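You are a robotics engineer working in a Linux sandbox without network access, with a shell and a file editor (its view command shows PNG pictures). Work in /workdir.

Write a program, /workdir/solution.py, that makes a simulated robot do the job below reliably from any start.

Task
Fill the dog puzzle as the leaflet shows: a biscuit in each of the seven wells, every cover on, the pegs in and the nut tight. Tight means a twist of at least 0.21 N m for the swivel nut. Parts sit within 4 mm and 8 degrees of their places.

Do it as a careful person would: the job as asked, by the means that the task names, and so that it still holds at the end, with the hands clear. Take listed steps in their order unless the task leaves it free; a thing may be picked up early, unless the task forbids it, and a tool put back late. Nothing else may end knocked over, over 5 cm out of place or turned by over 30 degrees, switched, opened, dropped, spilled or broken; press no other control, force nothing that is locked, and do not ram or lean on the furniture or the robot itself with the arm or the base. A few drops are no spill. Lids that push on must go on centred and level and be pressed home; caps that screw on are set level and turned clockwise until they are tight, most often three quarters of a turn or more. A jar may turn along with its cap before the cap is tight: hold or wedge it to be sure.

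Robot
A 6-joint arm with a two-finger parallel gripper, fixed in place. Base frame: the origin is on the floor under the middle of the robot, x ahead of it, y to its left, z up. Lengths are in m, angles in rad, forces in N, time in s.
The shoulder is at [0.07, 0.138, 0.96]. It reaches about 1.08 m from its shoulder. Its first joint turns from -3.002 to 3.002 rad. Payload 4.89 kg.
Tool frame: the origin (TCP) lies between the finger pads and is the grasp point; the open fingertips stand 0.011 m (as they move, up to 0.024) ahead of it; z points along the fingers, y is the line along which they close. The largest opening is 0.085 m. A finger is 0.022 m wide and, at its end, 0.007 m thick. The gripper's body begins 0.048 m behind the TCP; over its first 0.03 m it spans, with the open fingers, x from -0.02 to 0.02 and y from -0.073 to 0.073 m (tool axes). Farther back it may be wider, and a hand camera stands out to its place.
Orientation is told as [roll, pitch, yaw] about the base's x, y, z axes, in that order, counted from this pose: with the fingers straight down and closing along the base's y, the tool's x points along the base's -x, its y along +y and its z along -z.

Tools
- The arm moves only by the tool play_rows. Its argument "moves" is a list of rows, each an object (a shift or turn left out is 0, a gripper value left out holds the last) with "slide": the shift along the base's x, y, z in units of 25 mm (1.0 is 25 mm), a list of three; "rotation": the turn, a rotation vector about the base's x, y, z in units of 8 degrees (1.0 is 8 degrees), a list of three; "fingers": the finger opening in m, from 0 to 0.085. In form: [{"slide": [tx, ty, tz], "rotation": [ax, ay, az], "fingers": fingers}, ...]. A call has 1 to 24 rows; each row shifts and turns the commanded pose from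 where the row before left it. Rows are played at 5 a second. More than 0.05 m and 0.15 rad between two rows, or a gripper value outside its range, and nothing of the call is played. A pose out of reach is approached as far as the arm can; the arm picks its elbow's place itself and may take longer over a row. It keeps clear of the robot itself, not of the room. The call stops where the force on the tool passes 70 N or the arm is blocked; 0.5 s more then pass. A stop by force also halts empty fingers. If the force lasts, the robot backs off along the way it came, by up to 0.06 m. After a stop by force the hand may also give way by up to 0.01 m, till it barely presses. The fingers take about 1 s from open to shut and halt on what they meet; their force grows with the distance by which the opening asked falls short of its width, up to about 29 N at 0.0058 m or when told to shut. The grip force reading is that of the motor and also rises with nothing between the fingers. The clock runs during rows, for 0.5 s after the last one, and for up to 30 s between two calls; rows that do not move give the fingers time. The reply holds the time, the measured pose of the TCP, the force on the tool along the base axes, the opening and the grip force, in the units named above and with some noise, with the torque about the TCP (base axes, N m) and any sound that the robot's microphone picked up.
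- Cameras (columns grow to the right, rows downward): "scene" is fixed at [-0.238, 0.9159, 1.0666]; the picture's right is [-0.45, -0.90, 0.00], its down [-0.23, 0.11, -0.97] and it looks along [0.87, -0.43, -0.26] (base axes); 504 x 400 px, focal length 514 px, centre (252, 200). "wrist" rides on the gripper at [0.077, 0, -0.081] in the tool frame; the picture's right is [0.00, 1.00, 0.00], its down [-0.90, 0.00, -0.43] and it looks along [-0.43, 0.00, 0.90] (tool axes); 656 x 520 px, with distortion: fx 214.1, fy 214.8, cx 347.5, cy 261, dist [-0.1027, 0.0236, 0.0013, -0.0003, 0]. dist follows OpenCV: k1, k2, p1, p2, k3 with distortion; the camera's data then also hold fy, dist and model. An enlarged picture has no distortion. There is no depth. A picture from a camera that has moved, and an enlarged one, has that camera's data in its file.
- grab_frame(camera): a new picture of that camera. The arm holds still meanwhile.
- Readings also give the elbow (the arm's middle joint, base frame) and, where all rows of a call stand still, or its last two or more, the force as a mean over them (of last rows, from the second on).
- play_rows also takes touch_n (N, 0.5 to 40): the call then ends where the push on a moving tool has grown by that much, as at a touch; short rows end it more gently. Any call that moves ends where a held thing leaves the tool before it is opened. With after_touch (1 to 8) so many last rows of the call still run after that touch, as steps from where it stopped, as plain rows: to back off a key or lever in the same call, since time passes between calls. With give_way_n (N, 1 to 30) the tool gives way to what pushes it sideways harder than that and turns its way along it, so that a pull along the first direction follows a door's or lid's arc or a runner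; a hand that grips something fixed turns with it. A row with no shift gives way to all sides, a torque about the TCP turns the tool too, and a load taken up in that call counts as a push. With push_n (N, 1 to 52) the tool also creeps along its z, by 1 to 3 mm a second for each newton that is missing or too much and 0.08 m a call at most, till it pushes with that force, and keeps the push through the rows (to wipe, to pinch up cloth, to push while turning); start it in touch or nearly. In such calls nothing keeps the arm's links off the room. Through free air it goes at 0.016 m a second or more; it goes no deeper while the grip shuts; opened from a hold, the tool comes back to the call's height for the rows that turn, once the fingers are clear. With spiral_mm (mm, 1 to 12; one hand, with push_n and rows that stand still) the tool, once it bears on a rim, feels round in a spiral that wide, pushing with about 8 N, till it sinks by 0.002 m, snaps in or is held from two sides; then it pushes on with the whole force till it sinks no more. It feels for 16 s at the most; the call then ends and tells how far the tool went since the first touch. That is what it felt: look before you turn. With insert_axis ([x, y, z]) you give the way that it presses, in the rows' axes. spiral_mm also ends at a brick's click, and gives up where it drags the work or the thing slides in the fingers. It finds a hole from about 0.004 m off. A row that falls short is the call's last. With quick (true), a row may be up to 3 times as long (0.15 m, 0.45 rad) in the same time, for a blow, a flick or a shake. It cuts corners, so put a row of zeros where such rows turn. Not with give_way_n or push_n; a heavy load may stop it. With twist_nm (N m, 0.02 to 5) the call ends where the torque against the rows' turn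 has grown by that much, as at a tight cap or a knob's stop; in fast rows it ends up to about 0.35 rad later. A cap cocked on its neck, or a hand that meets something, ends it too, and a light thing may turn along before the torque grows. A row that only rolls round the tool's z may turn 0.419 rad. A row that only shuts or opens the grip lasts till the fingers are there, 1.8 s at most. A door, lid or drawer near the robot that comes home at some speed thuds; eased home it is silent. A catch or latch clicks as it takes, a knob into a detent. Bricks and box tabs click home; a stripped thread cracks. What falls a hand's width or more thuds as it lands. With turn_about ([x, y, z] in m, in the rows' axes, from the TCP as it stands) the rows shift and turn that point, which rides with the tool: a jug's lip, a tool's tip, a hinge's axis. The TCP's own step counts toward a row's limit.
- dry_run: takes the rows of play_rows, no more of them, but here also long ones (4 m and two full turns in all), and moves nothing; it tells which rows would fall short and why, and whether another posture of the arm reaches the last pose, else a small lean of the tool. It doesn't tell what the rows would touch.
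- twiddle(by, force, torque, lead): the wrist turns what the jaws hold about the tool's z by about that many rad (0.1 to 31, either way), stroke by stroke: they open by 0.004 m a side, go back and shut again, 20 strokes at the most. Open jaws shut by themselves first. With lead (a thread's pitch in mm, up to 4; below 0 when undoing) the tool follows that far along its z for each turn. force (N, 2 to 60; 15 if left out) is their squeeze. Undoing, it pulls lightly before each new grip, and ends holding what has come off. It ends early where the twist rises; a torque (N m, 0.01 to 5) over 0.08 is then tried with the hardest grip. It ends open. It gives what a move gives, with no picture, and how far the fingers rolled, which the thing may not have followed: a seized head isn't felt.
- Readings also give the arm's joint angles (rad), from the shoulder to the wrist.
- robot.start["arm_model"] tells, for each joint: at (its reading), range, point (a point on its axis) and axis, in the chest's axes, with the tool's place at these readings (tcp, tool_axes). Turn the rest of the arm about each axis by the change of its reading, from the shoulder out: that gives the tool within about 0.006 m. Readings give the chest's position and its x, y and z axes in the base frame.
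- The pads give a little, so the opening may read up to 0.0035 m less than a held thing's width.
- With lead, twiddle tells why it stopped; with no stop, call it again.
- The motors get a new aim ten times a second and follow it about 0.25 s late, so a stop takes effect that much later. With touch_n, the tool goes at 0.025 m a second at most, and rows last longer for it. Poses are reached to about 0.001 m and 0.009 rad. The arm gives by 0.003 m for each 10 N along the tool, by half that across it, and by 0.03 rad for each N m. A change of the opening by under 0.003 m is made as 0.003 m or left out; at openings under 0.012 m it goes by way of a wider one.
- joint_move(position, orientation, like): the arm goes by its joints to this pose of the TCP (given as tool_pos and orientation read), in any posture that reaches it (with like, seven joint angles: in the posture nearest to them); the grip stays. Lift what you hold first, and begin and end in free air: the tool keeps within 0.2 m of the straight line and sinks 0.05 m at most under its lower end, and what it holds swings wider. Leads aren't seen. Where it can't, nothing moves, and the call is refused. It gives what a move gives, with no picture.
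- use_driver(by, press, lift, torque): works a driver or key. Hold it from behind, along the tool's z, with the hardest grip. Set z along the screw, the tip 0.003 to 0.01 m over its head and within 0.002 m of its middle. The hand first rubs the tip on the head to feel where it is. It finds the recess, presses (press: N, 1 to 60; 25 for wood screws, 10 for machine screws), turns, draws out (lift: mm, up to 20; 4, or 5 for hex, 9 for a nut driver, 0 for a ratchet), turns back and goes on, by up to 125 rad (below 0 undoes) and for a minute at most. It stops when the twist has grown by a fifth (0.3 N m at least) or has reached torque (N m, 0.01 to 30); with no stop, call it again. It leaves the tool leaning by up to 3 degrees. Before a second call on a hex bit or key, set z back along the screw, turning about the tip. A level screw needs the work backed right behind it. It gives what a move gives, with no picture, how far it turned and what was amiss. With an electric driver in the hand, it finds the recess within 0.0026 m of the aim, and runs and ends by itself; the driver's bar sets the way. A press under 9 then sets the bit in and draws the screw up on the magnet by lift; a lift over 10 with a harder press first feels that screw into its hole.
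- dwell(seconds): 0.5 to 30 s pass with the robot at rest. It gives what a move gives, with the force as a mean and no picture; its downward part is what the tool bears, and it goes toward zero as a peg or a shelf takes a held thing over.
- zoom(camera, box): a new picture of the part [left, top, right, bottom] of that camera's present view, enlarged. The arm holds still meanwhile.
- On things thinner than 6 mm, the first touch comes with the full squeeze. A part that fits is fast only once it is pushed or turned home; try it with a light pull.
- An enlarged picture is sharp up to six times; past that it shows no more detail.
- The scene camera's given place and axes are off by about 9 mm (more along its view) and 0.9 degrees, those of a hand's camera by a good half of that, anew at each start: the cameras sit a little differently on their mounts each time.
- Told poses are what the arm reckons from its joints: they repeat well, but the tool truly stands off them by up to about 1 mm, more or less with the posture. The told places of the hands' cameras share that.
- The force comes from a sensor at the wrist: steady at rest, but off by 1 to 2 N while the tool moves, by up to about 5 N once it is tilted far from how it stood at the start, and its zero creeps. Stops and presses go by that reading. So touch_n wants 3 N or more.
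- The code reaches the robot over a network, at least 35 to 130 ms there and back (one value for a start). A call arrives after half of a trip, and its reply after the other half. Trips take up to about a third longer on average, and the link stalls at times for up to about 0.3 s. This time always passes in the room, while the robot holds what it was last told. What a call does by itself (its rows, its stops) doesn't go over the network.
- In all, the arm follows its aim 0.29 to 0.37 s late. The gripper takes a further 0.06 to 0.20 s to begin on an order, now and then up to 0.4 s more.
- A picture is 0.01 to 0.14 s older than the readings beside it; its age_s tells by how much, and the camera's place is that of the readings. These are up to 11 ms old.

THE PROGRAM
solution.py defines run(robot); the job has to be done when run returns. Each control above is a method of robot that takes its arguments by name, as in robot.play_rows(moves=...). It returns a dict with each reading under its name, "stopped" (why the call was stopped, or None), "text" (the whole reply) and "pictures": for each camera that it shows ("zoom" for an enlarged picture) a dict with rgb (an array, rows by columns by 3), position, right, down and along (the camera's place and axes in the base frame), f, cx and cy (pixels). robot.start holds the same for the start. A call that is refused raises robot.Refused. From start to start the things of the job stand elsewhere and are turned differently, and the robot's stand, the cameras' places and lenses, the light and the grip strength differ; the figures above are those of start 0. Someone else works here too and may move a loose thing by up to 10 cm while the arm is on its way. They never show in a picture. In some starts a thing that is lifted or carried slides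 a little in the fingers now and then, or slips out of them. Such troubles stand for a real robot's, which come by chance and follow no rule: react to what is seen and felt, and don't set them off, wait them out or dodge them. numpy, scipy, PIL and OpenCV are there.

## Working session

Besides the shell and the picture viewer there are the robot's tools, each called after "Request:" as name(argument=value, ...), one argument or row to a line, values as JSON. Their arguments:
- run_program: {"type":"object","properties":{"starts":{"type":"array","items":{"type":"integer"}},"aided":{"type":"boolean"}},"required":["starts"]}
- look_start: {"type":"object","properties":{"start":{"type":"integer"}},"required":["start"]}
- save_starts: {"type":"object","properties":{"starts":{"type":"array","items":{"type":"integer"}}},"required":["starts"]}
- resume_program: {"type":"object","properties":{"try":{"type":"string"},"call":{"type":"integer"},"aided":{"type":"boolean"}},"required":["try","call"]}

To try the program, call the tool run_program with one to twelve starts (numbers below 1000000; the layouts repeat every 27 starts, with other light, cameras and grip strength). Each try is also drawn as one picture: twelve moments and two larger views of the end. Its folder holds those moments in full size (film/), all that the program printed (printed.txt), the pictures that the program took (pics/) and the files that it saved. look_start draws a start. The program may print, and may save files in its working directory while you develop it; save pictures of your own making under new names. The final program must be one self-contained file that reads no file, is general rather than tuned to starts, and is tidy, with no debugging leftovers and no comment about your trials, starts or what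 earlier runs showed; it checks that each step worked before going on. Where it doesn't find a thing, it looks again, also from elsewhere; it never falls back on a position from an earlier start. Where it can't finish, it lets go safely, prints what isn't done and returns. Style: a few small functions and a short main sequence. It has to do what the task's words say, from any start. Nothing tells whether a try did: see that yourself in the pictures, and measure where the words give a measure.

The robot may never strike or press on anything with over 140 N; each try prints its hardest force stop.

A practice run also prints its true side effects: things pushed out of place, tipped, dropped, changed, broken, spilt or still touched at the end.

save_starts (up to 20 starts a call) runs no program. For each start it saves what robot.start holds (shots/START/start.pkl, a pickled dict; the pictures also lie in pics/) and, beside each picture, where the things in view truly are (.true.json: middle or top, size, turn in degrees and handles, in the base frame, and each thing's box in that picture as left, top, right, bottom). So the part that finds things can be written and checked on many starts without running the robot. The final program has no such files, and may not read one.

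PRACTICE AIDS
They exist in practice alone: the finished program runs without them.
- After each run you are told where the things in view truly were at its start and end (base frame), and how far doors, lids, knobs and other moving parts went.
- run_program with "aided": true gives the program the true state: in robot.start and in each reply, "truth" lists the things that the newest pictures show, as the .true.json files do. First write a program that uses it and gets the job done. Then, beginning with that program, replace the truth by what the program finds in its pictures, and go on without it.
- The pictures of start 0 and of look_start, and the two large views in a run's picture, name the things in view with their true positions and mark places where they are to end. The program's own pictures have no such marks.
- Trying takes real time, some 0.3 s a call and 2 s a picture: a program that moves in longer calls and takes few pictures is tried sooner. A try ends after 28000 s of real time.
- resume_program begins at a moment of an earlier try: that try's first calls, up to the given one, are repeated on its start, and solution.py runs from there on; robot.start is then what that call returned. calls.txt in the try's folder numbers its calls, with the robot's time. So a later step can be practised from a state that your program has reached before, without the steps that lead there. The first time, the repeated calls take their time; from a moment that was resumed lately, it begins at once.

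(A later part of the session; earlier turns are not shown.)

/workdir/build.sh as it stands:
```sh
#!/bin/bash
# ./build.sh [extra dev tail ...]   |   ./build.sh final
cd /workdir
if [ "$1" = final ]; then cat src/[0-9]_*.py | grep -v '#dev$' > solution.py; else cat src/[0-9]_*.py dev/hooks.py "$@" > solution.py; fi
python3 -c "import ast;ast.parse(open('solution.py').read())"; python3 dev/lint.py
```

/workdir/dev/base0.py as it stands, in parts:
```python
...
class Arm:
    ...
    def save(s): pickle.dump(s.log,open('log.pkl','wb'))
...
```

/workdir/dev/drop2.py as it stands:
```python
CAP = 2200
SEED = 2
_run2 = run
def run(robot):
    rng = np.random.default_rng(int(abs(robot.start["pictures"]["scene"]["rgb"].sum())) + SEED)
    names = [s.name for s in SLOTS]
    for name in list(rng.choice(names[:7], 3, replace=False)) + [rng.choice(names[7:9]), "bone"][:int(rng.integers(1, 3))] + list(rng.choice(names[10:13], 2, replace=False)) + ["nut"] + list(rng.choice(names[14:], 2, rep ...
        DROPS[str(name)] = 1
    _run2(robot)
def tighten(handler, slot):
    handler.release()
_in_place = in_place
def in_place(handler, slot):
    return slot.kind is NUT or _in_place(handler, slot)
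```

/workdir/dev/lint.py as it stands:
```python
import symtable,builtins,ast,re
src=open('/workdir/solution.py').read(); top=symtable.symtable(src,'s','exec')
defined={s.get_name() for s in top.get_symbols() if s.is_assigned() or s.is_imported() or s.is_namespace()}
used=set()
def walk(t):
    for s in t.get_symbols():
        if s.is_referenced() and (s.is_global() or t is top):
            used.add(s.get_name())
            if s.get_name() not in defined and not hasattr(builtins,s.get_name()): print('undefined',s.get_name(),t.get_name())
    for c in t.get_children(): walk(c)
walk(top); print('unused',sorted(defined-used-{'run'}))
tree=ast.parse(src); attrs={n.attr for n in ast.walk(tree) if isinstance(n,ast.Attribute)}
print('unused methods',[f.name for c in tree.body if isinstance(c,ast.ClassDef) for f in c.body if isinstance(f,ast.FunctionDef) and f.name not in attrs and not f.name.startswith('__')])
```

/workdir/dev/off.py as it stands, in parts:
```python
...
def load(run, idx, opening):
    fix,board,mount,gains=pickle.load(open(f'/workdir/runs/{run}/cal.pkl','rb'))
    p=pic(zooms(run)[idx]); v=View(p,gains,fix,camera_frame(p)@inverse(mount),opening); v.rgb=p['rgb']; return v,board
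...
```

View /workdir/view/a.png

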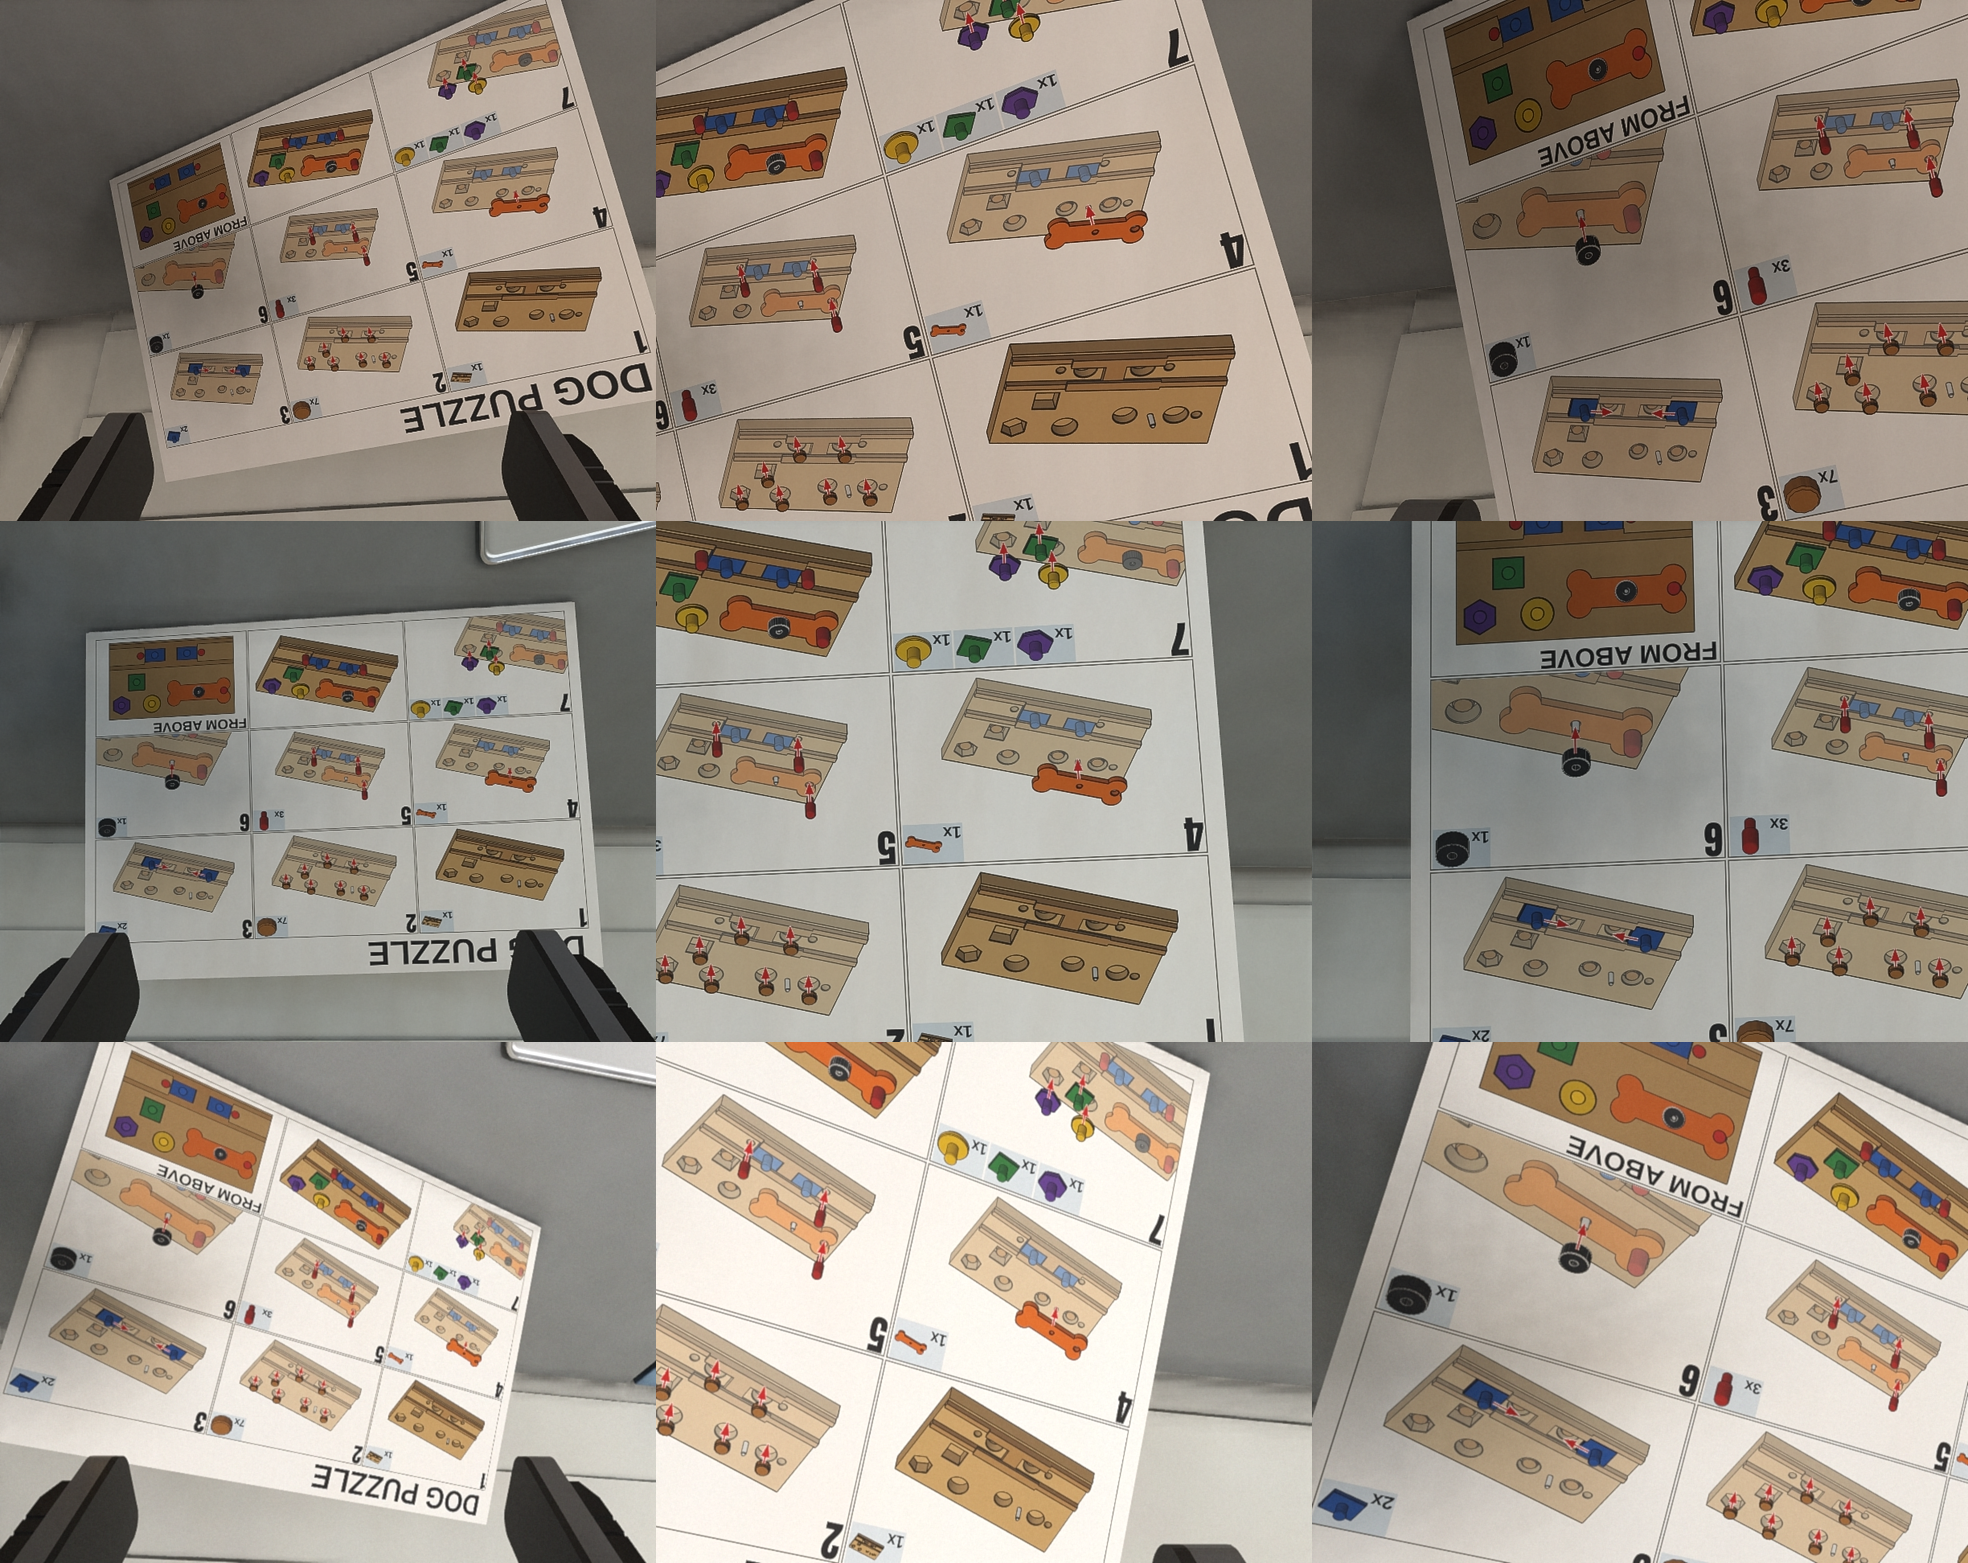

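```bash
cd /workdir && sed -i 's/^SEED = 2/SEED = 3/' dev/drop2.py && ./build.sh dev/drop2.py
```

```text
unused ['_', '_note']
unused methods []
```

Request:
run_program(
  starts=[10,11,13,3,5,14,16,19],
)

```text
start 10: the program ran to its end; ended at 1093 s after 599 calls; force stops 0; side effects: none; picture: runs/021_start10/film.png
truly, at the start (base frame, m): dog puzzle board middle [0.559, 0.523, 0.765], turned 51.0 degrees; dog biscuit middle [0.317, 0.863, 0.749], turned -42.0 degrees; dog biscuit middle [0.342, 0.815, 0.749], turned -22.0 degrees; dog biscuit middle [0.367, 0.768, 0.749], turned -2.0 degrees; dog biscuit middle [0.392, 0.72, 0.749], turned 18.0 degrees; dog biscuit middle [0.376, 0.864, 0.749], turned 38.0 degrees; dog biscuit middle [0.401, 0.816, 0.749], turned 58.0 degrees; dog biscuit middle [0.426, 0.768, 0.749], turned 78.0 degrees; puzzle slider middle [0.884, 0.508, 0.755], turned -141.0 degrees; puzzle slider middle [0.582, 0.27, 0.755], turned 154.0 degrees; swivel bone middle [0.306, 0.587, 0.745], turned 121.0 degrees; locking peg middle [0.835, 0.165, 0.762], turned -95.0 degrees; locking peg middle [0.857, 0.427, 0.762], turned 60.0 degrees; locking peg middle [0.893, 0.159, 0.762], turned -147.0 degrees; round lid middle [0.685, 0.18, 0.757], turned 128.0 degrees; square lid middle [0.728, 0.376, 0.757], turned -134.0 degrees
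truly, at the end (base frame, m): dog puzzle board middle [0.56, 0.522, 0.765], turned 51.0 degrees; puzzle slider middle [0.634, 0.516, 0.782], turned -129.0 degrees; puzzle slider middle [0.582, 0.452, 0.782], turned -129.0 degrees; swivel bone middle [0.485, 0.494, 0.772], turned 51.0 degrees; locking peg middle [0.559, 0.423, 0.771], turned -41.0 degrees; locking peg middle [0.657, 0.545, 0.771], turned -16.0 degrees; locking peg middle [0.445, 0.444, 0.781], turned -111.0 degrees; round lid middle [0.541, 0.602, 0.778], turned 164.0 degrees; square lid middle [0.611, 0.596, 0.778], turned -129.0 degrees; hexagonal lid middle [0.59, 0.663, 0.778], turned 171.0 degrees; swivel nut middle [0.485, 0.493, 0.792], turned 171.0 degrees; puzzle leaflet middle [0.693, 0.822, 0.873], turned -46.0 degrees; peg holder middle [0.819, 0.369, 0.749], turned -45.0 degrees; small baking sheet middle [0.378, 0.804, 0.744], turned -62.0 degrees
biscuit 2: the biscuit slipped out of the fingers
biscuit 6: the biscuit slipped out of the fingers
biscuit 5: the biscuit slipped out of the fingers
slider 1: the slider slipped out of the fingers
slider 2: the fingers met something on their way down
peg 1: the peg slipped out of the fingers
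peg 2: the peg slipped out of the fingers
nut: the nut slipped out of the fingers
square lid: the square lid slipped out of the fingers
hexagonal lid: the hexagonal lid slipped out of the fingers
The puzzle is filled and closed.

start 11: the program ran to its end; ended at 1823 s after 938 calls; force stops 0; side effects: dp slider on the floor; picture: runs/021_start11/film.png
truly, at the start (base frame, m): dog puzzle board middle [0.619, 0.046, 0.765], turned -91.0 degrees; dog biscuit middle [0.65, 0.439, 0.749], turned -56.0 degrees; dog biscuit middle [0.664, 0.386, 0.749], turned -36.0 degrees; dog biscuit middle [0.677, 0.334, 0.749], turned -16.0 degrees; dog biscuit middle [0.691, 0.282, 0.749], turned 4.0 degrees; dog biscuit middle [0.708, 0.426, 0.749], turned 24.0 degrees; dog biscuit middle [0.722, 0.373, 0.749], turned 44.0 degrees; dog biscuit middle [0.735, 0.321, 0.749], turned 64.0 degrees; puzzle slider middle [0.598, -0.199, 0.755], turned 110.0 degrees; puzzle slider middle [0.435, 0.117, 0.755], turned 30.0 degrees; swivel bone middle [0.492, 0.46, 0.745], turned -19.0 degrees; locking peg middle [0.456, -0.161, 0.762], turned 68.0 degrees; locking peg middle [0.609, -0.14, 0.762], turned -91.0 degrees; locking peg middle [0.45, -0.201, 0.762], turned 167.0 degrees; round lid middle [0.59, -0.32, 0.757], turned 79.0 degrees; square lid middle [0.805, -0.147, 0.757], turned 51.0 degrees
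truly, at the end (base frame, m): dog puzzle board middle [0.619, 0.046, 0.765], turned -91.0 degrees; dog biscuit middle [0.684, -0.007, 0.753], turned -107.0 degrees; dog biscuit middle [0.624, -0.042, 0.753], turned -49.0 degrees; dog biscuit middle [0.682, -0.082, 0.753], turned -33.0 degrees; dog biscuit middle [0.662, 0.15, 0.757], turned 35.0 degrees; dog biscuit middle [0.662, 0.081, 0.757], turned -17.0 degrees; dog biscuit middle [0.557, 0.089, 0.757], turned 34.0 degrees; puzzle slider middle [0.556, 0.006, 0.782], turned 89.0 degrees; swivel bone middle [0.492, 0.46, 0.745], turned -19.0 degrees; locking peg middle [0.456, -0.161, 0.762], turned 68.0 degrees; locking peg middle [0.609, -0.14, 0.762], turned -91.0 degrees; locking peg middle [0.45, -0.201, 0.762], turned 167.0 degrees; round lid middle [0.59, -0.32, 0.757], turned 79.0 degrees; square lid middle [0.805, -0.147, 0.757], turned 51.0 degrees; hexagonal lid middle [0.882, -0.238, 0.757], turned -120.0 degrees; swivel nut middle [0.607, -0.389, 0.748], turned 14.0 degrees
biscuit 6: the biscuit slipped out of the fingers
biscuit 1: the biscuit slipped out of the fingers
biscuit 2: the biscuit slipped out of the fingers
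slider 1: the slider slipped out of the fingers
slider 2: no slider was found
slider 2: no slider was found
slider 2: no slider was found
slider 2: no slider was found
slider 2: no slider was found
slider 2: no slider was found
slider 2: no slider was found
slider 2: no slider was found
slider 2: no slider was found
slider 2: no slider was found
slider 2: no slider was found
slider 2: no slider was found
slider 2: no slider was found
slider 2: no slider was found
Stopped: slider 2 could not be put in
Not done: slider 2, bone, peg 1, peg 2, peg 3, nut, round lid, square lid, hexagonal lid.

start 13: the program ran to its end; ended at 988 s after 582 calls; force stops 0; side effects: none; picture: runs/021_start13/film.png
truly, at the start (base frame, m): dog puzzle board middle [0.506, 0.513, 0.765], turned 53.0 degrees; dog biscuit middle [0.264, 0.83, 0.749], turned -36.0 degrees; dog biscuit middle [0.294, 0.786, 0.749], turned -16.0 degrees; dog biscuit middle [0.324, 0.741, 0.749], turned 4.0 degrees; dog biscuit middle [0.354, 0.696, 0.749], turned 24.0 degrees; dog biscuit middle [0.323, 0.837, 0.749], turned 44.0 degrees; dog biscuit middle [0.353, 0.793, 0.749], turned 64.0 degrees; dog biscuit middle [0.383, 0.748, 0.749], turned 84.0 degrees; puzzle slider middle [0.566, 0.306, 0.755], turned 87.0 degrees; puzzle slider middle [0.647, 0.361, 0.755], turned -78.0 degrees; swivel bone middle [0.151, 0.662, 0.745], turned 86.0 degrees; locking peg middle [0.585, 0.212, 0.762], turned -165.0 degrees; locking peg middle [0.736, 0.123, 0.762], turned 3.0 degrees; locking peg middle [0.82, 0.403, 0.762], turned 47.0 degrees; round lid middle [0.735, 0.466, 0.757], turned 32.0 degrees; square lid middle [0.878, 0.381, 0.757], turned -78.0 degrees
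truly, at the end (base frame, m): dog puzzle board middle [0.506, 0.514, 0.765], turned 53.0 degrees; puzzle slider middle [0.531, 0.443, 0.782], turned 53.0 degrees; puzzle slider middle [0.58, 0.509, 0.782], turned -127.0 degrees; swivel bone middle [0.432, 0.483, 0.772], turned 52.0 degrees; locking peg middle [0.603, 0.539, 0.771], turned -130.0 degrees; locking peg middle [0.393, 0.432, 0.781], turned 120.0 degrees; locking peg middle [0.508, 0.414, 0.771], turned 85.0 degrees; round lid middle [0.486, 0.593, 0.778], turned 40.0 degrees; square lid middle [0.555, 0.589, 0.778], turned -37.0 degrees; hexagonal lid middle [0.533, 0.654, 0.778], turned 53.0 degrees; swivel nut middle [0.432, 0.482, 0.792], turned -114.0 degrees; puzzle leaflet middle [0.837, 0.653, 0.873], turned -47.0 degrees; small baking sheet middle [0.331, 0.778, 0.744], turned -56.0 degrees; peg holder middle [0.783, 0.334, 0.749], turned -45.0 degrees
biscuit 2: the biscuit slipped out of the fingers
biscuit 3: the biscuit slipped out of the fingers
biscuit 6: the biscuit slipped out of the fingers
slider 1: the slider slipped out of the fingers
bone: the bone slipped out of the fingers
peg 1: the peg slipped out of the fingers
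peg 3: the peg slipped out of the fingers
nut: the nut slipped out of the fingers
square lid: the square lid slipped out of the fingers
hexagonal lid: the hexagonal lid slipped out of the fingers
The puzzle is filled and closed.

start 3: the program crashed; ended at 2204 s after 1211 calls; force stops 0; side effects: none; picture: runs/021_start3/film.png
truly, at the start (base frame, m): dog puzzle board middle [0.494, 0.584, 0.765], turned -136.0 degrees; dog biscuit middle [0.299, 0.89, 0.749], turned -28.0 degrees; dog biscuit middle [0.335, 0.85, 0.749], turned -8.0 degrees; dog biscuit middle [0.372, 0.81, 0.749], turned 12.0 degrees; dog biscuit middle [0.408, 0.77, 0.749], turned 32.0 degrees; dog biscuit middle [0.357, 0.906, 0.749], turned 52.0 degrees; dog biscuit middle [0.393, 0.866, 0.749], turned 72.0 degrees; dog biscuit middle [0.429, 0.826, 0.749], turned 92.0 degrees; puzzle slider middle [0.561, 0.413, 0.755], turned 167.0 degrees; puzzle slider middle [0.647, 0.467, 0.755], turned 40.0 degrees; swivel bone middle [0.28, 0.662, 0.745], turned -17.0 degrees; locking peg middle [0.922, 0.557, 0.762], turned 35.0 degrees; locking peg middle [0.801, 0.221, 0.762], turned -72.0 degrees; locking peg middle [0.633, 0.371, 0.762], turned -37.0 degrees; round lid middle [0.702, 0.242, 0.757], turned -75.0 degrees; square lid middle [0.537, 0.322, 0.757], turned -93.0 degrees
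truly, at the end (base frame, m): dog puzzle board middle [0.494, 0.584, 0.765], turned -136.0 degrees; dog biscuit middle [0.546, 0.584, 0.757], turned -143.0 degrees; dog biscuit middle [0.424, 0.597, 0.757], turned -5.0 degrees; dog biscuit middle [0.501, 0.503, 0.753], turned -26.0 degrees; dog biscuit middle [0.441, 0.451, 0.753], turned 19.0 degrees; dog biscuit middle [0.433, 0.518, 0.753], turned 82.0 degrees; dog biscuit middle [0.598, 0.628, 0.757], turned 62.0 degrees; dog biscuit middle [0.547, 0.578, 0.768], turned 89.0 degrees; puzzle slider middle [0.561, 0.413, 0.755], turned 167.0 degrees; puzzle slider middle [0.647, 0.467, 0.755], turned 40.0 degrees; swivel bone middle [0.28, 0.662, 0.745], turned -17.0 degrees; locking peg middle [0.922, 0.557, 0.762], turned 35.0 degrees; locking peg middle [0.801, 0.221, 0.762], turned -72.0 degrees; locking peg middle [0.633, 0.371, 0.762], turned -37.0 degrees; round lid middle [0.702, 0.242, 0.757], turned -75.0 degrees; square lid middle [0.537, 0.322, 0.757], turned -93.0 degrees
biscuit 7: the fingers met something on their way down
biscuit 6: the biscuit slipped out of the fingers
biscuit 4: the biscuit slipped out of the fingers
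biscuit 4: the biscuit does not go in
biscuit 4: the biscuit does not go in
biscuit 1: the biscuit slipped out of the fingers
biscuit 2: what looked like a biscuit does not have its shape
biscuit 2: what looked like a biscuit does not have its shape
biscuit 2: what looked like a biscuit does not have its shape
biscuit 2: what looked like a biscuit does not have its shape
biscuit 2: what looked like a biscuit does not have its shape
biscuit 2: what looked like a biscuit does not have its shape
biscuit 2: what looked like a biscuit does not have its shape
biscuit 2: what looked like a biscuit does not have its shape
biscuit 2: what looked like a biscuit does not have its shape
Stopped: dev cap
Traceback (most recent call last):
  File "solution.py", line 1767, in run
    _run2(robot)
    ~~~~~^^^^^^^
  File "solution.py", line 1728, in run
    _run(robot if QUIET else Recorder(robot))
    ~~~~^^^^^^^^^^^^^^^^^^^^^^^^^^^^^^^^^^^^^
  File "solution.py", line 1673, in run
    withdraw(handler)
    ~~~~~~~~^^^^^^^^^
  File "solution.py", line 1661, in withdraw
    handler.arm.move(handler.hover(handler.arm.hand))
    ~~~~~~~~~~~~~~~~^^^^^^^^^^^^^^^^^^^^^^^^^^^^^^^^^
  File "solution.py", line 705, in move
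    return self.play(rows, **options)
           ~~~~~~~~~^^^^^^^^^^^^^^^^^
  File "solution.py", line 1755, in play
    return _play(self, rows, **options)
  File "solution.py", line 691, in play
    reply = self.note(self.robot.play_rows(moves=rows[first:first + 24], **options))
  File "solution.py", line 649, in note
    if self.clock > CAP: raise Failure("dev cap")  #dev
                         ^^^^^^^^^^^^^^^^^^^^^^^^
<run_path>.Failure: dev cap

start 5: the program ran to its end; ended at 1123 s after 657 calls; force stops 0; side effects: none; picture: runs/021_start5/film.png
truly, at the start (base frame, m): dog puzzle board middle [0.446, 0.544, 0.765], turned -46.0 degrees; dog biscuit middle [0.173, 0.851, 0.749], turned -12.0 degrees; dog biscuit middle [0.219, 0.823, 0.749], turned 8.0 degrees; dog biscuit middle [0.265, 0.795, 0.749], turned 28.0 degrees; dog biscuit middle [0.311, 0.767, 0.749], turned 48.0 degrees; dog biscuit middle [0.224, 0.882, 0.749], turned 68.0 degrees; dog biscuit middle [0.27, 0.854, 0.749], turned 88.0 degrees; dog biscuit middle [0.316, 0.826, 0.749], turned 108.0 degrees; puzzle slider middle [0.316, 0.453, 0.755], turned 37.0 degrees; puzzle slider middle [0.648, 0.571, 0.755], turned 8.0 degrees; swivel bone middle [0.13, 0.69, 0.745], turned 117.0 degrees; locking peg middle [0.854, 0.493, 0.762], turned -32.0 degrees; locking peg middle [0.369, 0.427, 0.762], turned -124.0 degrees; locking peg middle [0.727, 0.249, 0.762], turned -154.0 degrees; round lid middle [0.501, 0.738, 0.757], turned -108.0 degrees; square lid middle [0.663, 0.222, 0.757], turned 127.0 degrees
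truly, at the end (base frame, m): dog puzzle board middle [0.445, 0.543, 0.765], turned -46.0 degrees; puzzle slider middle [0.429, 0.471, 0.782], turned -46.0 degrees; puzzle slider middle [0.372, 0.529, 0.782], turned -46.0 degrees; swivel bone middle [0.425, 0.621, 0.772], turned -46.0 degrees; locking peg middle [0.38, 0.667, 0.781], turned 151.0 degrees; locking peg middle [0.456, 0.444, 0.771], turned 145.0 degrees; locking peg middle [0.346, 0.556, 0.771], turned -59.0 degrees; round lid middle [0.526, 0.552, 0.778], turned -109.0 degrees; square lid middle [0.512, 0.484, 0.778], turned 134.0 degrees; hexagonal lid middle [0.581, 0.497, 0.778], turned -166.0 degrees; swivel nut middle [0.425, 0.621, 0.792], turned 82.0 degrees; peg holder middle [0.713, 0.404, 0.749], turned -45.0 degrees; puzzle leaflet middle [0.578, 0.889, 0.873], turned -48.0 degrees; small baking sheet middle [0.256, 0.832, 0.744], turned -32.0 degrees
biscuit 2: the biscuit slipped out of the fingers
biscuit 4: the biscuit slipped out of the fingers
biscuit 3: the biscuit slipped out of the fingers
slider 2: the slider slipped out of the fingers
bone: the bone slipped out of the fingers
peg 2: the peg slipped out of the fingers
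peg 3: the peg slipped out of the fingers
peg 3: the peg could not be gripped where it lay
peg 3: the peg slipped out of the fingers
nut: the nut slipped out of the fingers
square lid: the square lid slipped out of the fingers
hexagonal lid: the hexagonal lid slipped out of the fingers
The puzzle is filled and closed.

start 14: the program ran to its end; ended at 1041 s after 604 calls; force stops 0; side effects: none; picture: runs/021_start14/film.png
truly, at the start (base frame, m): dog puzzle board middle [0.478, 0.51, 0.765], turned -40.0 degrees; dog biscuit middle [0.201, 0.832, 0.749], turned -35.0 degrees; dog biscuit middle [0.233, 0.788, 0.749], turned -15.0 degrees; dog biscuit middle [0.264, 0.744, 0.749], turned 5.0 degrees; dog biscuit middle [0.295, 0.7, 0.749], turned 25.0 degrees; dog biscuit middle [0.26, 0.841, 0.749], turned 45.0 degrees; dog biscuit middle [0.292, 0.796, 0.749], turned 65.0 degrees; dog biscuit middle [0.323, 0.752, 0.749], turned 85.0 degrees; puzzle slider middle [0.831, 0.424, 0.755], turned -71.0 degrees; puzzle slider middle [0.539, 0.262, 0.755], turned 2.0 degrees; swivel bone middle [0.147, 0.702, 0.745], turned -43.0 degrees; locking peg middle [0.748, 0.551, 0.762], turned -172.0 degrees; locking peg middle [0.619, 0.104, 0.762], turned 28.0 degrees; locking peg middle [0.605, 0.328, 0.762], turned 3.0 degrees; round lid middle [0.452, 0.311, 0.757], turned -148.0 degrees; square lid middle [0.352, 0.393, 0.757], turned -52.0 degrees
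truly, at the end (base frame, m): dog puzzle board middle [0.478, 0.511, 0.765], turned -40.0 degrees; puzzle slider middle [0.407, 0.49, 0.782], turned -39.0 degrees; puzzle slider middle [0.469, 0.436, 0.782], turned -40.0 degrees; swivel bone middle [0.45, 0.587, 0.772], turned -40.0 degrees; locking peg middle [0.4, 0.628, 0.781], turned 119.0 degrees; locking peg middle [0.378, 0.513, 0.771], turned -12.0 degrees; locking peg middle [0.499, 0.412, 0.771], turned -55.0 degrees; round lid middle [0.557, 0.528, 0.778], turned 138.0 degrees; square lid middle [0.55, 0.458, 0.778], turned -129.0 degrees; hexagonal lid middle [0.618, 0.479, 0.778], turned -40.0 degrees; swivel nut middle [0.45, 0.586, 0.792], turned -131.0 degrees; puzzle leaflet middle [0.635, 0.811, 0.873], turned -25.0 degrees; peg holder middle [0.748, 0.369, 0.749], turned -45.0 degrees; small baking sheet middle [0.27, 0.781, 0.744], turned -55.0 degrees
biscuit 7: the biscuit slipped out of the fingers
biscuit 6: the biscuit slipped out of the fingers
biscuit 5: the biscuit slipped out of the fingers
slider 2: the slider slipped out of the fingers
bone: the bone slipped out of the fingers
peg 1: the peg slipped out of the fingers
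peg 3: the peg slipped out of the fingers
nut: the nut slipped out of the fingers
round lid: the round lid slipped out of the fingers
round lid: the fingers met something on their way down
square lid: the square lid slipped out of the fingers
The puzzle is filled and closed.

start 16: the program ran to its end; ended at 1171 s after 657 calls; force stops 0; side effects: none; picture: runs/021_start16/film.png
truly, at the start (base frame, m): dog puzzle board middle [0.453, 0.507, 0.765], turned -43.0 degrees; dog biscuit middle [0.204, 0.842, 0.749], turned -25.0 degrees; dog biscuit middle [0.242, 0.803, 0.749], turned -5.0 degrees; dog biscuit middle [0.28, 0.765, 0.749], turned 15.0 degrees; dog biscuit middle [0.318, 0.726, 0.749], turned 35.0 degrees; dog biscuit middle [0.261, 0.86, 0.749], turned 55.0 degrees; dog biscuit middle [0.299, 0.821, 0.749], turned 75.0 degrees; dog biscuit middle [0.337, 0.783, 0.749], turned 95.0 degrees; puzzle slider middle [0.31, 0.433, 0.755], turned 50.0 degrees; puzzle slider middle [0.57, 0.21, 0.755], turned 1.0 degrees; swivel bone middle [0.235, 0.599, 0.745], turned 40.0 degrees; locking peg middle [0.701, 0.209, 0.762], turned 135.0 degrees; locking peg middle [0.828, 0.421, 0.762], turned 102.0 degrees; locking peg middle [0.928, 0.429, 0.762], turned -134.0 degrees; round lid middle [0.547, 0.299, 0.757], turned 45.0 degrees; square lid middle [0.903, 0.259, 0.757], turned -16.0 degrees
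truly, at the end (base frame, m): dog puzzle board middle [0.452, 0.507, 0.765], turned -43.0 degrees; puzzle slider middle [0.439, 0.433, 0.782], turned -43.0 degrees; puzzle slider middle [0.38, 0.49, 0.782], turned -43.0 degrees; swivel bone middle [0.428, 0.584, 0.772], turned -42.0 degrees; locking peg middle [0.467, 0.408, 0.771], turned 92.0 degrees; locking peg middle [0.381, 0.628, 0.781], turned -52.0 degrees; locking peg middle [0.353, 0.515, 0.771], turned -180.0 degrees; round lid middle [0.532, 0.519, 0.778], turned 63.0 degrees; square lid middle [0.521, 0.451, 0.778], turned 137.0 degrees; hexagonal lid middle [0.589, 0.466, 0.778], turned 16.0 degrees; swivel nut middle [0.428, 0.584, 0.792], turned 84.0 degrees; puzzle leaflet middle [0.569, 0.819, 0.873], turned -53.0 degrees; peg holder middle [0.748, 0.369, 0.749], turned -45.0 degrees; small baking sheet middle [0.276, 0.805, 0.744], turned -45.0 degrees
biscuit 7: the biscuit slipped out of the fingers
biscuit 6: the biscuit slipped out of the fingers
biscuit 4: the biscuit slipped out of the fingers
slider 1: the slider slipped out of the fingers
peg 2: the peg slipped out of the fingers
peg 3: the peg slipped out of the fingers
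nut: the nut slipped out of the fingers
square lid: the square lid slipped out of the fingers
square lid: the fingers met something on their way down
hexagonal lid: the hexagonal lid slipped out of the fingers
The puzzle is filled and closed.

start 19: the program ran to its end; ended at 940 s after 548 calls; force stops 0; side effects: none; picture: runs/021_start19/film.png
truly, at the start (base frame, m): dog puzzle board middle [0.556, 0.477, 0.765], turned 132.0 degrees; dog biscuit middle [0.211, 0.821, 0.749], turned -44.0 degrees; dog biscuit middle [0.234, 0.772, 0.749], turned -24.0 degrees; dog biscuit middle [0.258, 0.724, 0.749], turned -4.0 degrees; dog biscuit middle [0.281, 0.675, 0.749], turned 16.0 degrees; dog biscuit middle [0.27, 0.82, 0.749], turned 36.0 degrees; dog biscuit middle [0.294, 0.771, 0.749], turned 56.0 degrees; dog biscuit middle [0.317, 0.722, 0.749], turned 76.0 degrees; puzzle slider middle [0.741, 0.273, 0.755], turned 77.0 degrees; puzzle slider middle [0.761, 0.165, 0.755], turned 121.0 degrees; swivel bone middle [0.292, 0.5, 0.745], turned 138.0 degrees; locking peg middle [0.736, 0.04, 0.762], turned 63.0 degrees; locking peg middle [0.664, 0.288, 0.762], turned -128.0 degrees; locking peg middle [0.82, 0.397, 0.762], turned 123.0 degrees; round lid middle [0.54, 0.24, 0.757], turned -115.0 degrees; square lid middle [0.825, 0.053, 0.757], turned 134.0 degrees
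truly, at the end (base frame, m): dog puzzle board middle [0.556, 0.477, 0.765], turned 132.0 degrees; puzzle slider middle [0.574, 0.549, 0.782], turned 132.0 degrees; puzzle slider middle [0.629, 0.488, 0.782], turned 132.0 degrees; swivel bone middle [0.574, 0.398, 0.772], turned 132.0 degrees; locking peg middle [0.655, 0.461, 0.771], turned 31.0 degrees; locking peg middle [0.549, 0.576, 0.771], turned 169.0 degrees; locking peg middle [0.617, 0.35, 0.781], turned -10.0 degrees; round lid middle [0.475, 0.47, 0.778], turned -88.0 degrees; square lid middle [0.491, 0.538, 0.778], turned 132.0 degrees; hexagonal lid middle [0.422, 0.528, 0.778], turned -47.0 degrees; swivel nut middle [0.574, 0.398, 0.792], turned 46.0 degrees; puzzle leaflet middle [0.665, 0.751, 0.873], turned -33.0 degrees; peg holder middle [0.783, 0.334, 0.749], turned -45.0 degrees
biscuit 2: the biscuit slipped out of the fingers
biscuit 5: the biscuit slipped out of the fingers
biscuit 6: the biscuit slipped out of the fingers
slider 2: the slider slipped out of the fingers
peg 2: the peg slipped out of the fingers
peg 3: the peg slipped out of the fingers
nut: the nut slipped out of the fingers
square lid: the square lid slipped out of the fingers
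hexagonal lid: the hexagonal lid slipped out of the fingers
The puzzle is filled and closed.
```

```bash
cd /workdir && cat dev/lg.sh; cut -c1-190 runs/021_start3/log.txt | sed -n 1,150p
```

```text
#!/bin/bash
# lg.sh RUN FROM [N]
grep -v -e '^  well' -e '^  board' -e INJ -e 'STOP inj' -e 'slipped' -e overlook /workdir/runs/$1/log.txt | sed 's/np.float64//g; s/  */ /g; s/[()]//g' | cut -c1-${W:-150} | sed -n "/^$2/,\$p" | head -${3:-40}
cal [ 0.84 -1.61 -2.9 ] [0.4942 0.5847 0.7678] -136.23 0.76
leaflet [0.7092 0.7348 0.7408] 56.4 0.9 0.64
biscuit 7 27
  seen [0.4086 0.7706 0.7443] 0. 0.75 0.92
  SETBACK the fingers met something on their way down
biscuit 7 46
  overlook [-0.13  0.1 ] -0.01 0.93
  seen [0.4387 0.7741 0.7443] 0. 0.92 0.91
  examined [0.4383 0.7741 0.7449] -2.21 2.04 0.86
  grip 23. 9. [0.7205 0.3869 0.2297] roll 3.32 7.48 lean 2.04 0. True
  held [ 2.8   0.33 -2.99 -1.74 -5.08  0.01  0.83]
  board [-0.22  0.37] -0.15 0.65
  down [-1.0326  0.1155  0.3219] [-0.6 -0.2  0.5]
  well biscuit 7 6121 71561 0.22
biscuit 5 86
  seen [0.3721 0.811  0.7443] -0. 0.74 0.92
  grip 22.6 7.6 [ 0.0361 -0.4507 -0.1262] roll 29.92 6.46 lean 0. 0. True
  held [-0.2   0.77  0.01  0.    0.    0.    0.92]
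  board [-0.2  -0.51] 0.08 0.82
  down [-0.27 -0.01 -0.31] [-0.7  0.5  0.1]
  well biscuit 5 5983 73962 0.22
biscuit 6 107
  seen [0.3574 0.9065 0.7443] 0. 0.76 0.92
  grip 22.6 10.4 [ 0.1912 -0.0945  1.0994] roll 11.92 18.13 lean 12. 12. True
  INJECTED 6 10
  STOP injected
  LOST [0.4003 0.6769 0.8468] 20.7 0.1
  SETBACK the biscuit slipped out of the fingers
biscuit 6 127
  overlook [0.32 0.14] 0.05 0.92
  search [(np.float64(0.74), [0.394, 0.866, 0.75]), (np.float64(0.88), [0.411, 0.778, 0.75]), (np.float64(0.76), [0.3, 0.891, 0.75]), (np.float64(0.74), [0.336, 0.851, 0.75]), (np.float64(0.
  seen [0.4107 0.7768 0.7443] 0. 0.88 0.89
  grip 23. 10.6 [0.7055 0.6489 0.8608] roll -86.65 -43.35 lean 0. 0. True
  held [ 1.49  0.73  0.01  0.   -0.   -0.    0.69]
  board [-0.    0.09] -0.04 0.85
  down [ 0.5782 -0.2427  0.3616] [-0.3  0.3  1.1]
  well biscuit 6 5997 72673 0.21
biscuit 4 157
  seen [0.2999 0.8912 0.7443] 0. 0.76 0.92
  grip 22.2 10.3 [-0.0958  0.0467  1.0198] roll 8.59 4.05 lean 4. 4. True
  INJECTED 13 16
  STOP injected
  LOST [0.5454 0.5779 0.8459] 20.7 0.
  SETBACK the biscuit slipped out of the fingers
biscuit 4 176
  overlook [ 0.15 -0.14] 0.02 0.94
  search [(np.float64(0.73), [0.43, 0.826, 0.75]), (np.float64(0.35), [0.44, 0.663, 0.773]), (np.float64(0.74), [0.336, 0.851, 0.75]), (np.float64(0.74), [0.394, 0.866, 0.75])]
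  search [(np.float64(0.73), [0.43, 0.826, 0.75]), (np.float64(0.35), [0.44, 0.663, 0.773]), (np.float64(0.74), [0.336, 0.851, 0.75]), (np.float64(0.74), [0.394, 0.866, 0.75])]
  search [(np.float64(0.73), [0.43, 0.826, 0.75]), (np.float64(0.35), [0.44, 0.663, 0.773]), (np.float64(0.74), [0.336, 0.851, 0.75]), (np.float64(0.74), [0.394, 0.866, 0.75])]
  search [(np.float64(0.35), [0.44, 0.663, 0.773]), (np.float64(0.74), [0.336, 0.851, 0.75]), (np.float64(0.74), [0.394, 0.866, 0.75]), (np.float64(0.73), [0.43, 0.826, 0.75])]
  search [(np.float64(0.35), [0.44, 0.663, 0.773]), (np.float64(0.74), [0.336, 0.851, 0.75]), (np.float64(0.74), [0.394, 0.866, 0.75]), (np.float64(0.73), [0.43, 0.826, 0.75])]
  search [(np.float64(0.35), [0.44, 0.663, 0.773]), (np.float64(0.74), [0.336, 0.851, 0.75]), (np.float64(0.74), [0.394, 0.866, 0.75]), (np.float64(0.73), [0.43, 0.826, 0.75])]
  search [(np.float64(0.35), [0.44, 0.663, 0.773]), (np.float64(0.74), [0.336, 0.851, 0.75]), (np.float64(0.74), [0.394, 0.866, 0.75]), (np.float64(0.73), [0.43, 0.826, 0.75])]
  search [(np.float64(0.35), [0.44, 0.663, 0.773]), (np.float64(0.74), [0.336, 0.851, 0.75]), (np.float64(0.74), [0.394, 0.866, 0.75]), (np.float64(0.73), [0.43, 0.826, 0.75])]
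  search [(np.float64(0.35), [0.44, 0.663, 0.773]), (np.float64(0.74), [0.336, 0.851, 0.75]), (np.float64(0.74), [0.394, 0.866, 0.75]), (np.float64(0.73), [0.43, 0.826, 0.75])]
  search [(np.float64(0.35), [0.44, 0.663, 0.773]), (np.float64(0.74), [0.336, 0.851, 0.75]), (np.float64(0.74), [0.394, 0.866, 0.75]), (np.float64(0.73), [0.43, 0.826, 0.75])]
  search [(np.float64(0.35), [0.44, 0.663, 0.773]), (np.float64(0.74), [0.336, 0.851, 0.75]), (np.float64(0.74), [0.394, 0.866, 0.75]), (np.float64(0.73), [0.43, 0.826, 0.75])]
  search [(np.float64(0.35), [0.44, 0.663, 0.773]), (np.float64(0.74), [0.336, 0.851, 0.75]), (np.float64(0.74), [0.394, 0.866, 0.75]), (np.float64(0.73), [0.43, 0.826, 0.75]), (np.float64(0
  search [(np.float64(0.35), [0.44, 0.663, 0.773]), (np.float64(0.74), [0.336, 0.851, 0.75]), (np.float64(0.74), [0.394, 0.866, 0.75]), (np.float64(0.73), [0.43, 0.826, 0.75]), (np.float64(0
  felt biscuit 4 10.89 [-0.9  0.7  1. ]
  overlook [-0.28  0.07] 0.07 0.93
  felt biscuit 4 12.14 [0.1 0.  1.6]
  overlook [ 0.26 -0.06] -0.05 0.94
  felt biscuit 4 10.9 [-0.1  0.4  1. ]
  overlook [ 0.11 -0.08] 0.01 0.94
  felt biscuit 4 10.93 [-0.6  0.4  0.8]
  overlook [-0.21  0.31] -0. 0.94
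  felt biscuit 4 10.79 [0.  0.3 1. ]
  overlook [ 0.08 -0.34] 0.02 0.93
  felt biscuit 4 12.25 [-0.1  0.2  0.7]
  overlook [-0.02  0.16] -0.01 0.95
  felt biscuit 3 -4.58 [-0.3 -0.2  0.4]
  felt biscuit 2 -3.22 [-0.4 -0.5 -0.6]
  felt biscuit 1 -3.92 [-0.4  0.   0.9]
  seen [0.4299 0.8263 0.7443] -0. 0.73 0.91
  grip 22.2 8.6 [-0.2601 -1.0312 -0.4261] roll -12.37 4. lean 0. 0. True
  held [-0.37  0.74  0.    0.    0.   -0.    0.79]
  board [-0.52 -0.14] -0.01 0.89
  down [0.38 0.5  7.8 ] [-0.8  0.  -0.5]
  held [ 0.52 -0.05  0.    0.    0.   -0.    0.83]
  board [-0.    0.23] -0.01 0.89
  down [-0.67  0.19  7.05] [0.1 0.2 0.1]
  held [ 0.49 -0.04  0.    0.    0.    0.    0.79]
  board [-0.05 -0.09] 0.01 0.9
  down [-0.96  0.3   6.69] [-0.6 -0.7  0.2]
  SETBACK the biscuit does not go in
biscuit 4 369
  held [ 0.41 -0.01  0.   -0.   -0.   -0.    1.  ]
  put down [ 0.06  0.47 -1.21] [-0.2  0.2  0.1]
  overlook [0.72 0.  ] 0. 0.94
  search [(np.float64(0.35), [0.44, 0.663, 0.773]), (np.float64(0.74), [0.336, 0.851, 0.75]), (np.float64(0.74), [0.394, 0.866, 0.75]), (1.0, [0.735, 0.552, 0.746])]
  search [(np.float64(0.35), [0.44, 0.663, 0.773]), (np.float64(0.74), [0.336, 0.851, 0.75]), (np.float64(0.74), [0.394, 0.866, 0.75]), (1.0, [0.735, 0.552, 0.746])]
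  search [(np.float64(0.35), [0.44, 0.663, 0.773]), (np.float64(0.74), [0.336, 0.851, 0.75]), (np.float64(0.74), [0.394, 0.866, 0.75]), (1.0, [0.735, 0.552, 0.746])]
  search [(np.float64(0.35), [0.44, 0.663, 0.773]), (1.0, [0.735, 0.552, 0.746]), (np.float64(0.74), [0.336, 0.851, 0.75]), (np.float64(0.74), [0.394, 0.866, 0.75])]
  search [(np.float64(0.35), [0.44, 0.663, 0.773]), (1.0, [0.735, 0.552, 0.746]), (np.float64(0.74), [0.336, 0.851, 0.75]), (np.float64(0.74), [0.394, 0.866, 0.75])]
  search [(np.float64(0.35), [0.44, 0.663, 0.773]), (np.float64(0.74), [0.336, 0.851, 0.75]), (np.float64(0.74), [0.394, 0.866, 0.75]), (1.0, [0.735, 0.552, 0.746])]
  search [(np.float64(0.35), [0.44, 0.663, 0.773]), (np.float64(0.74), [0.336, 0.851, 0.75]), (np.float64(0.74), [0.394, 0.866, 0.75]), (1.0, [0.735, 0.552, 0.746])]
  search [(np.float64(0.35), [0.44, 0.663, 0.773]), (1.0, [0.735, 0.552, 0.746]), (np.float64(0.74), [0.336, 0.851, 0.75]), (np.float64(0.74), [0.394, 0.866, 0.75])]
  search [(np.float64(0.35), [0.44, 0.663, 0.773]), (1.0, [0.735, 0.552, 0.746]), (np.float64(0.74), [0.336, 0.851, 0.75]), (np.float64(0.74), [0.394, 0.866, 0.75])]
  search [(np.float64(0.35), [0.44, 0.663, 0.773]), (1.0, [0.735, 0.552, 0.746]), (np.float64(0.74), [0.336, 0.851, 0.75]), (np.float64(0.74), [0.394, 0.866, 0.75])]
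  search [(np.float64(0.35), [0.44, 0.663, 0.773]), (1.0, [0.735, 0.552, 0.746]), (np.float64(0.74), [0.336, 0.851, 0.75]), (np.float64(0.74), [0.394, 0.866, 0.75])]
  search [(np.float64(0.35), [0.44, 0.663, 0.773]), (1.0, [0.735, 0.552, 0.746]), (np.float64(0.74), [0.394, 0.866, 0.75]), (np.float64(0.74), [0.336, 0.851, 0.75]), (np.float64(0.34), [0.46
  search [(np.float64(0.35), [0.44, 0.663, 0.773]), (1.0, [0.735, 0.552, 0.746]), (np.float64(0.74), [0.394, 0.866, 0.75]), (np.float64(0.74), [0.336, 0.851, 0.75]), (np.float64(0.34), [0.46
  felt biscuit 4 11.27 [-0.6  0.3  1.4]
  overlook [-0.14  0.06] -0.01 0.93
  felt biscuit 4 11.05 [-0.1  0.3  0.8]
  overlook [-0.15 -0.11] -0.01 0.94
  felt biscuit 4 11.34 [-0.4  0.5  0.6]
  overlook [0.07 0.03] 0.02 0.94
  felt biscuit 4 11.03 [-0.1  0.2  0.9]
  overlook [-0.04 -0.15] 0.01 0.93
  felt biscuit 4 11.57 [-0.3 -0.3  0.6]
  overlook [0.16 0.26] -0. 0.93
  felt biscuit 4 11.03 [-0.3  0.5  1.1]
  overlook [-0.04 -0.16] -0.02 0.94
  felt biscuit 3 -4.45 [-1.  -0.2  0.1]
  felt biscuit 2 -4.14 [-0.2 -0.7 -0.3]
  felt biscuit 1 -4.24 [ 0.1 -0.1  0. ]
  seen [0.734  0.5519 0.7406] -15. 1. 0.98
  examined [0.7338 0.5519 0.7407] -88.84 2.87 0.94
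  grip 22.2 8.4 [ 0.43 -0.02  0.33] roll 1.52 3.99 lean 2.87 0. True
  held [ 1.65  0.53 -2.24 -0.   -0.   -0.    0.88]
  board [-0.46  0.33] -0.01 0.87
  down [-0.83  0.28  6.33] [-0.3  0.4  1. ]
  held [ 0.26  0.12  0.    0.   -0.   -0.    0.82]
  board [ 0.08 -0.35] 0.02 0.88
  down [0.17 0.73 5.88] [-0.5  0.8  0.9]
  held [ 0.09  0.04  0.    0.   -0.    0.    0.9 ]
  board [-0.18 -0.16] -0.01 0.88
  down [-0.5  -0.01  6.09] [-0.2  0.3  0.9]
  SETBACK the biscuit does not go in
biscuit 4 585
  held [-0.   -0.03  0.   -0.   -0.    0.    1.  ]
  put down [-0.39  0.35 -2.41] [-0.2 -0.2 -0.2]
  overlook [0.49 0.13] -0. 0.94
  search [(np.float64(0.35), [0.44, 0.663, 0.773]), (np.float64(0.74), [0.394, 0.866, 0.75]), (np.float64(0.74), [0.336, 0.851, 0.75]), (1.0, [0.735, 0.552, 0.746])]
  search [(np.float64(0.35), [0.44, 0.663, 0.773]), (np.float64(0.74), [0.394, 0.866, 0.75]), (np.float64(0.74), [0.336, 0.851, 0.75]), (1.0, [0.735, 0.552, 0.746])]
  search [(np.float64(0.35), [0.44, 0.663, 0.773]), (np.float64(0.74), [0.394, 0.866, 0.75]), (np.float64(0.74), [0.336, 0.851, 0.75]), (1.0, [0.735, 0.552, 0.746])]
  search [(np.float64(0.35), [0.44, 0.663, 0.773]), (1.0, [0.735, 0.552, 0.746]), (np.float64(0.74), [0.336, 0.851, 0.75]), (np.float64(0.74), [0.394, 0.866, 0.75])]
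  search [(np.float64(0.35), [0.44, 0.663, 0.773]), (1.0, [0.735, 0.552, 0.746]), (np.float64(0.74), [0.336, 0.851, 0.75]), (np.float64(0.74), [0.394, 0.866, 0.75])]
  search [(np.float64(0.35), [0.44, 0.663, 0.773]), (np.float64(0.74), [0.336, 0.851, 0.75]), (np.float64(0.74), [0.394, 0.866, 0.75]), (1.0, [0.735, 0.552, 0.746])]
  search [(np.float64(0.35), [0.44, 0.663, 0.773]), (np.float64(0.74), [0.336, 0.851, 0.75]), (np.float64(0.74), [0.394, 0.866, 0.75]), (1.0, [0.735, 0.552, 0.746])]
  search [(np.float64(0.35), [0.44, 0.663, 0.773]), (1.0, [0.735, 0.552, 0.746]), (np.float64(0.74), [0.336, 0.851, 0.75]), (np.float64(0.74), [0.394, 0.866, 0.75])]
  search [(np.float64(0.35), [0.44, 0.663, 0.773]), (1.0, [0.735, 0.552, 0.746]), (np.float64(0.74), [0.336, 0.851, 0.75]), (np.float64(0.74), [0.394, 0.866, 0.75])]
  search [(np.float64(0.35), [0.44, 0.663, 0.773]), (1.0, [0.735, 0.552, 0.746]), (np.float64(0.74), [0.336, 0.851, 0.75]), (np.float64(0.74), [0.394, 0.866, 0.75])]
  search [(np.float64(0.35), [0.44, 0.663, 0.773]), (1.0, [0.735, 0.552, 0.746]), (np.float64(0.74), [0.336, 0.851, 0.75]), (np.float64(0.74), [0.394, 0.866, 0.75])]
  search [(np.float64(0.35), [0.44, 0.663, 0.773]), (1.0, [0.735, 0.552, 0.746]), (np.float64(0.74), [0.336, 0.851, 0.75]), (np.float64(0.74), [0.394, 0.866, 0.75]), (np.float64(0.31), [0.47
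  search [(np.float64(0.35), [0.44, 0.663, 0.773]), (1.0, [0.735, 0.552, 0.746]), (np.float64(0.31), [0.473, 0.472, 0.773]), (np.float64(0.74), [0.336, 0.851, 0.75]), (np.float64(0.74), [0.3
  felt biscuit 4 11.26 [-0.8  0.7  0.8]
  overlook [0.24 0.22] -0.01 0.93
```

```bash
cd /workdir && cat > /tmp/w.py <<'E'
import glob, json, numpy as np, sys
from PIL import Image, ImageDraw
run=sys.argv[1]; P=np.array(eval(sys.argv[2])); a,b=int(sys.argv[3]),int(sys.argv[4])
tiles=[]
for f in sorted(glob.glob(f'runs/{run}/pics/*zoom.json'), key=lambda f:int(f.split('/')[-1].split('_')[0])):
    n=int(f.split('/')[-1].split('_')[0])
    if not a<=n<=b: continue
    j=json.load(open(f)); 
    R=np.array([j['right'],j['down'],j['along']]); l=R@(P-np.array(j['position']))
    if l[2]<0.02: continue
    u,v=l[:2]/l[2]*j['f']+[j['cx'],j['cy']]; r=0.035/l[2]*j['f']
    im=Image.open(f.replace('.json','.png'))
    if not(0<u<im.size[0] and 0<v<im.size[1]): continue
    t=im.crop((int(u-r),int(v-r),int(u+r),int(v+r))).resize((200,200),Image.BICUBIC); ImageDraw.Draw(t).text((2,2),str(n)); tiles.append(t)
c=8; o=Image.new('RGB',(200*c,200*((len(tiles)+c-1)//c)))
for i,t in enumerate(tiles): o.paste(t,(200*(i%c),200*(i//c)))
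o.save('view/a.png'); print(len(tiles))
E
cp /tmp/w.py dev/crops.py; awk '$2>170 && $2<400' runs/021_start3/calls.txt | sed -n '1p;$p'; python3 dev/crops.py 021_start3 "[0.546,0.584,0.765]" 90 230
```

```text
102 173.2 s play_rows
243 399.9 s zoom
18
```

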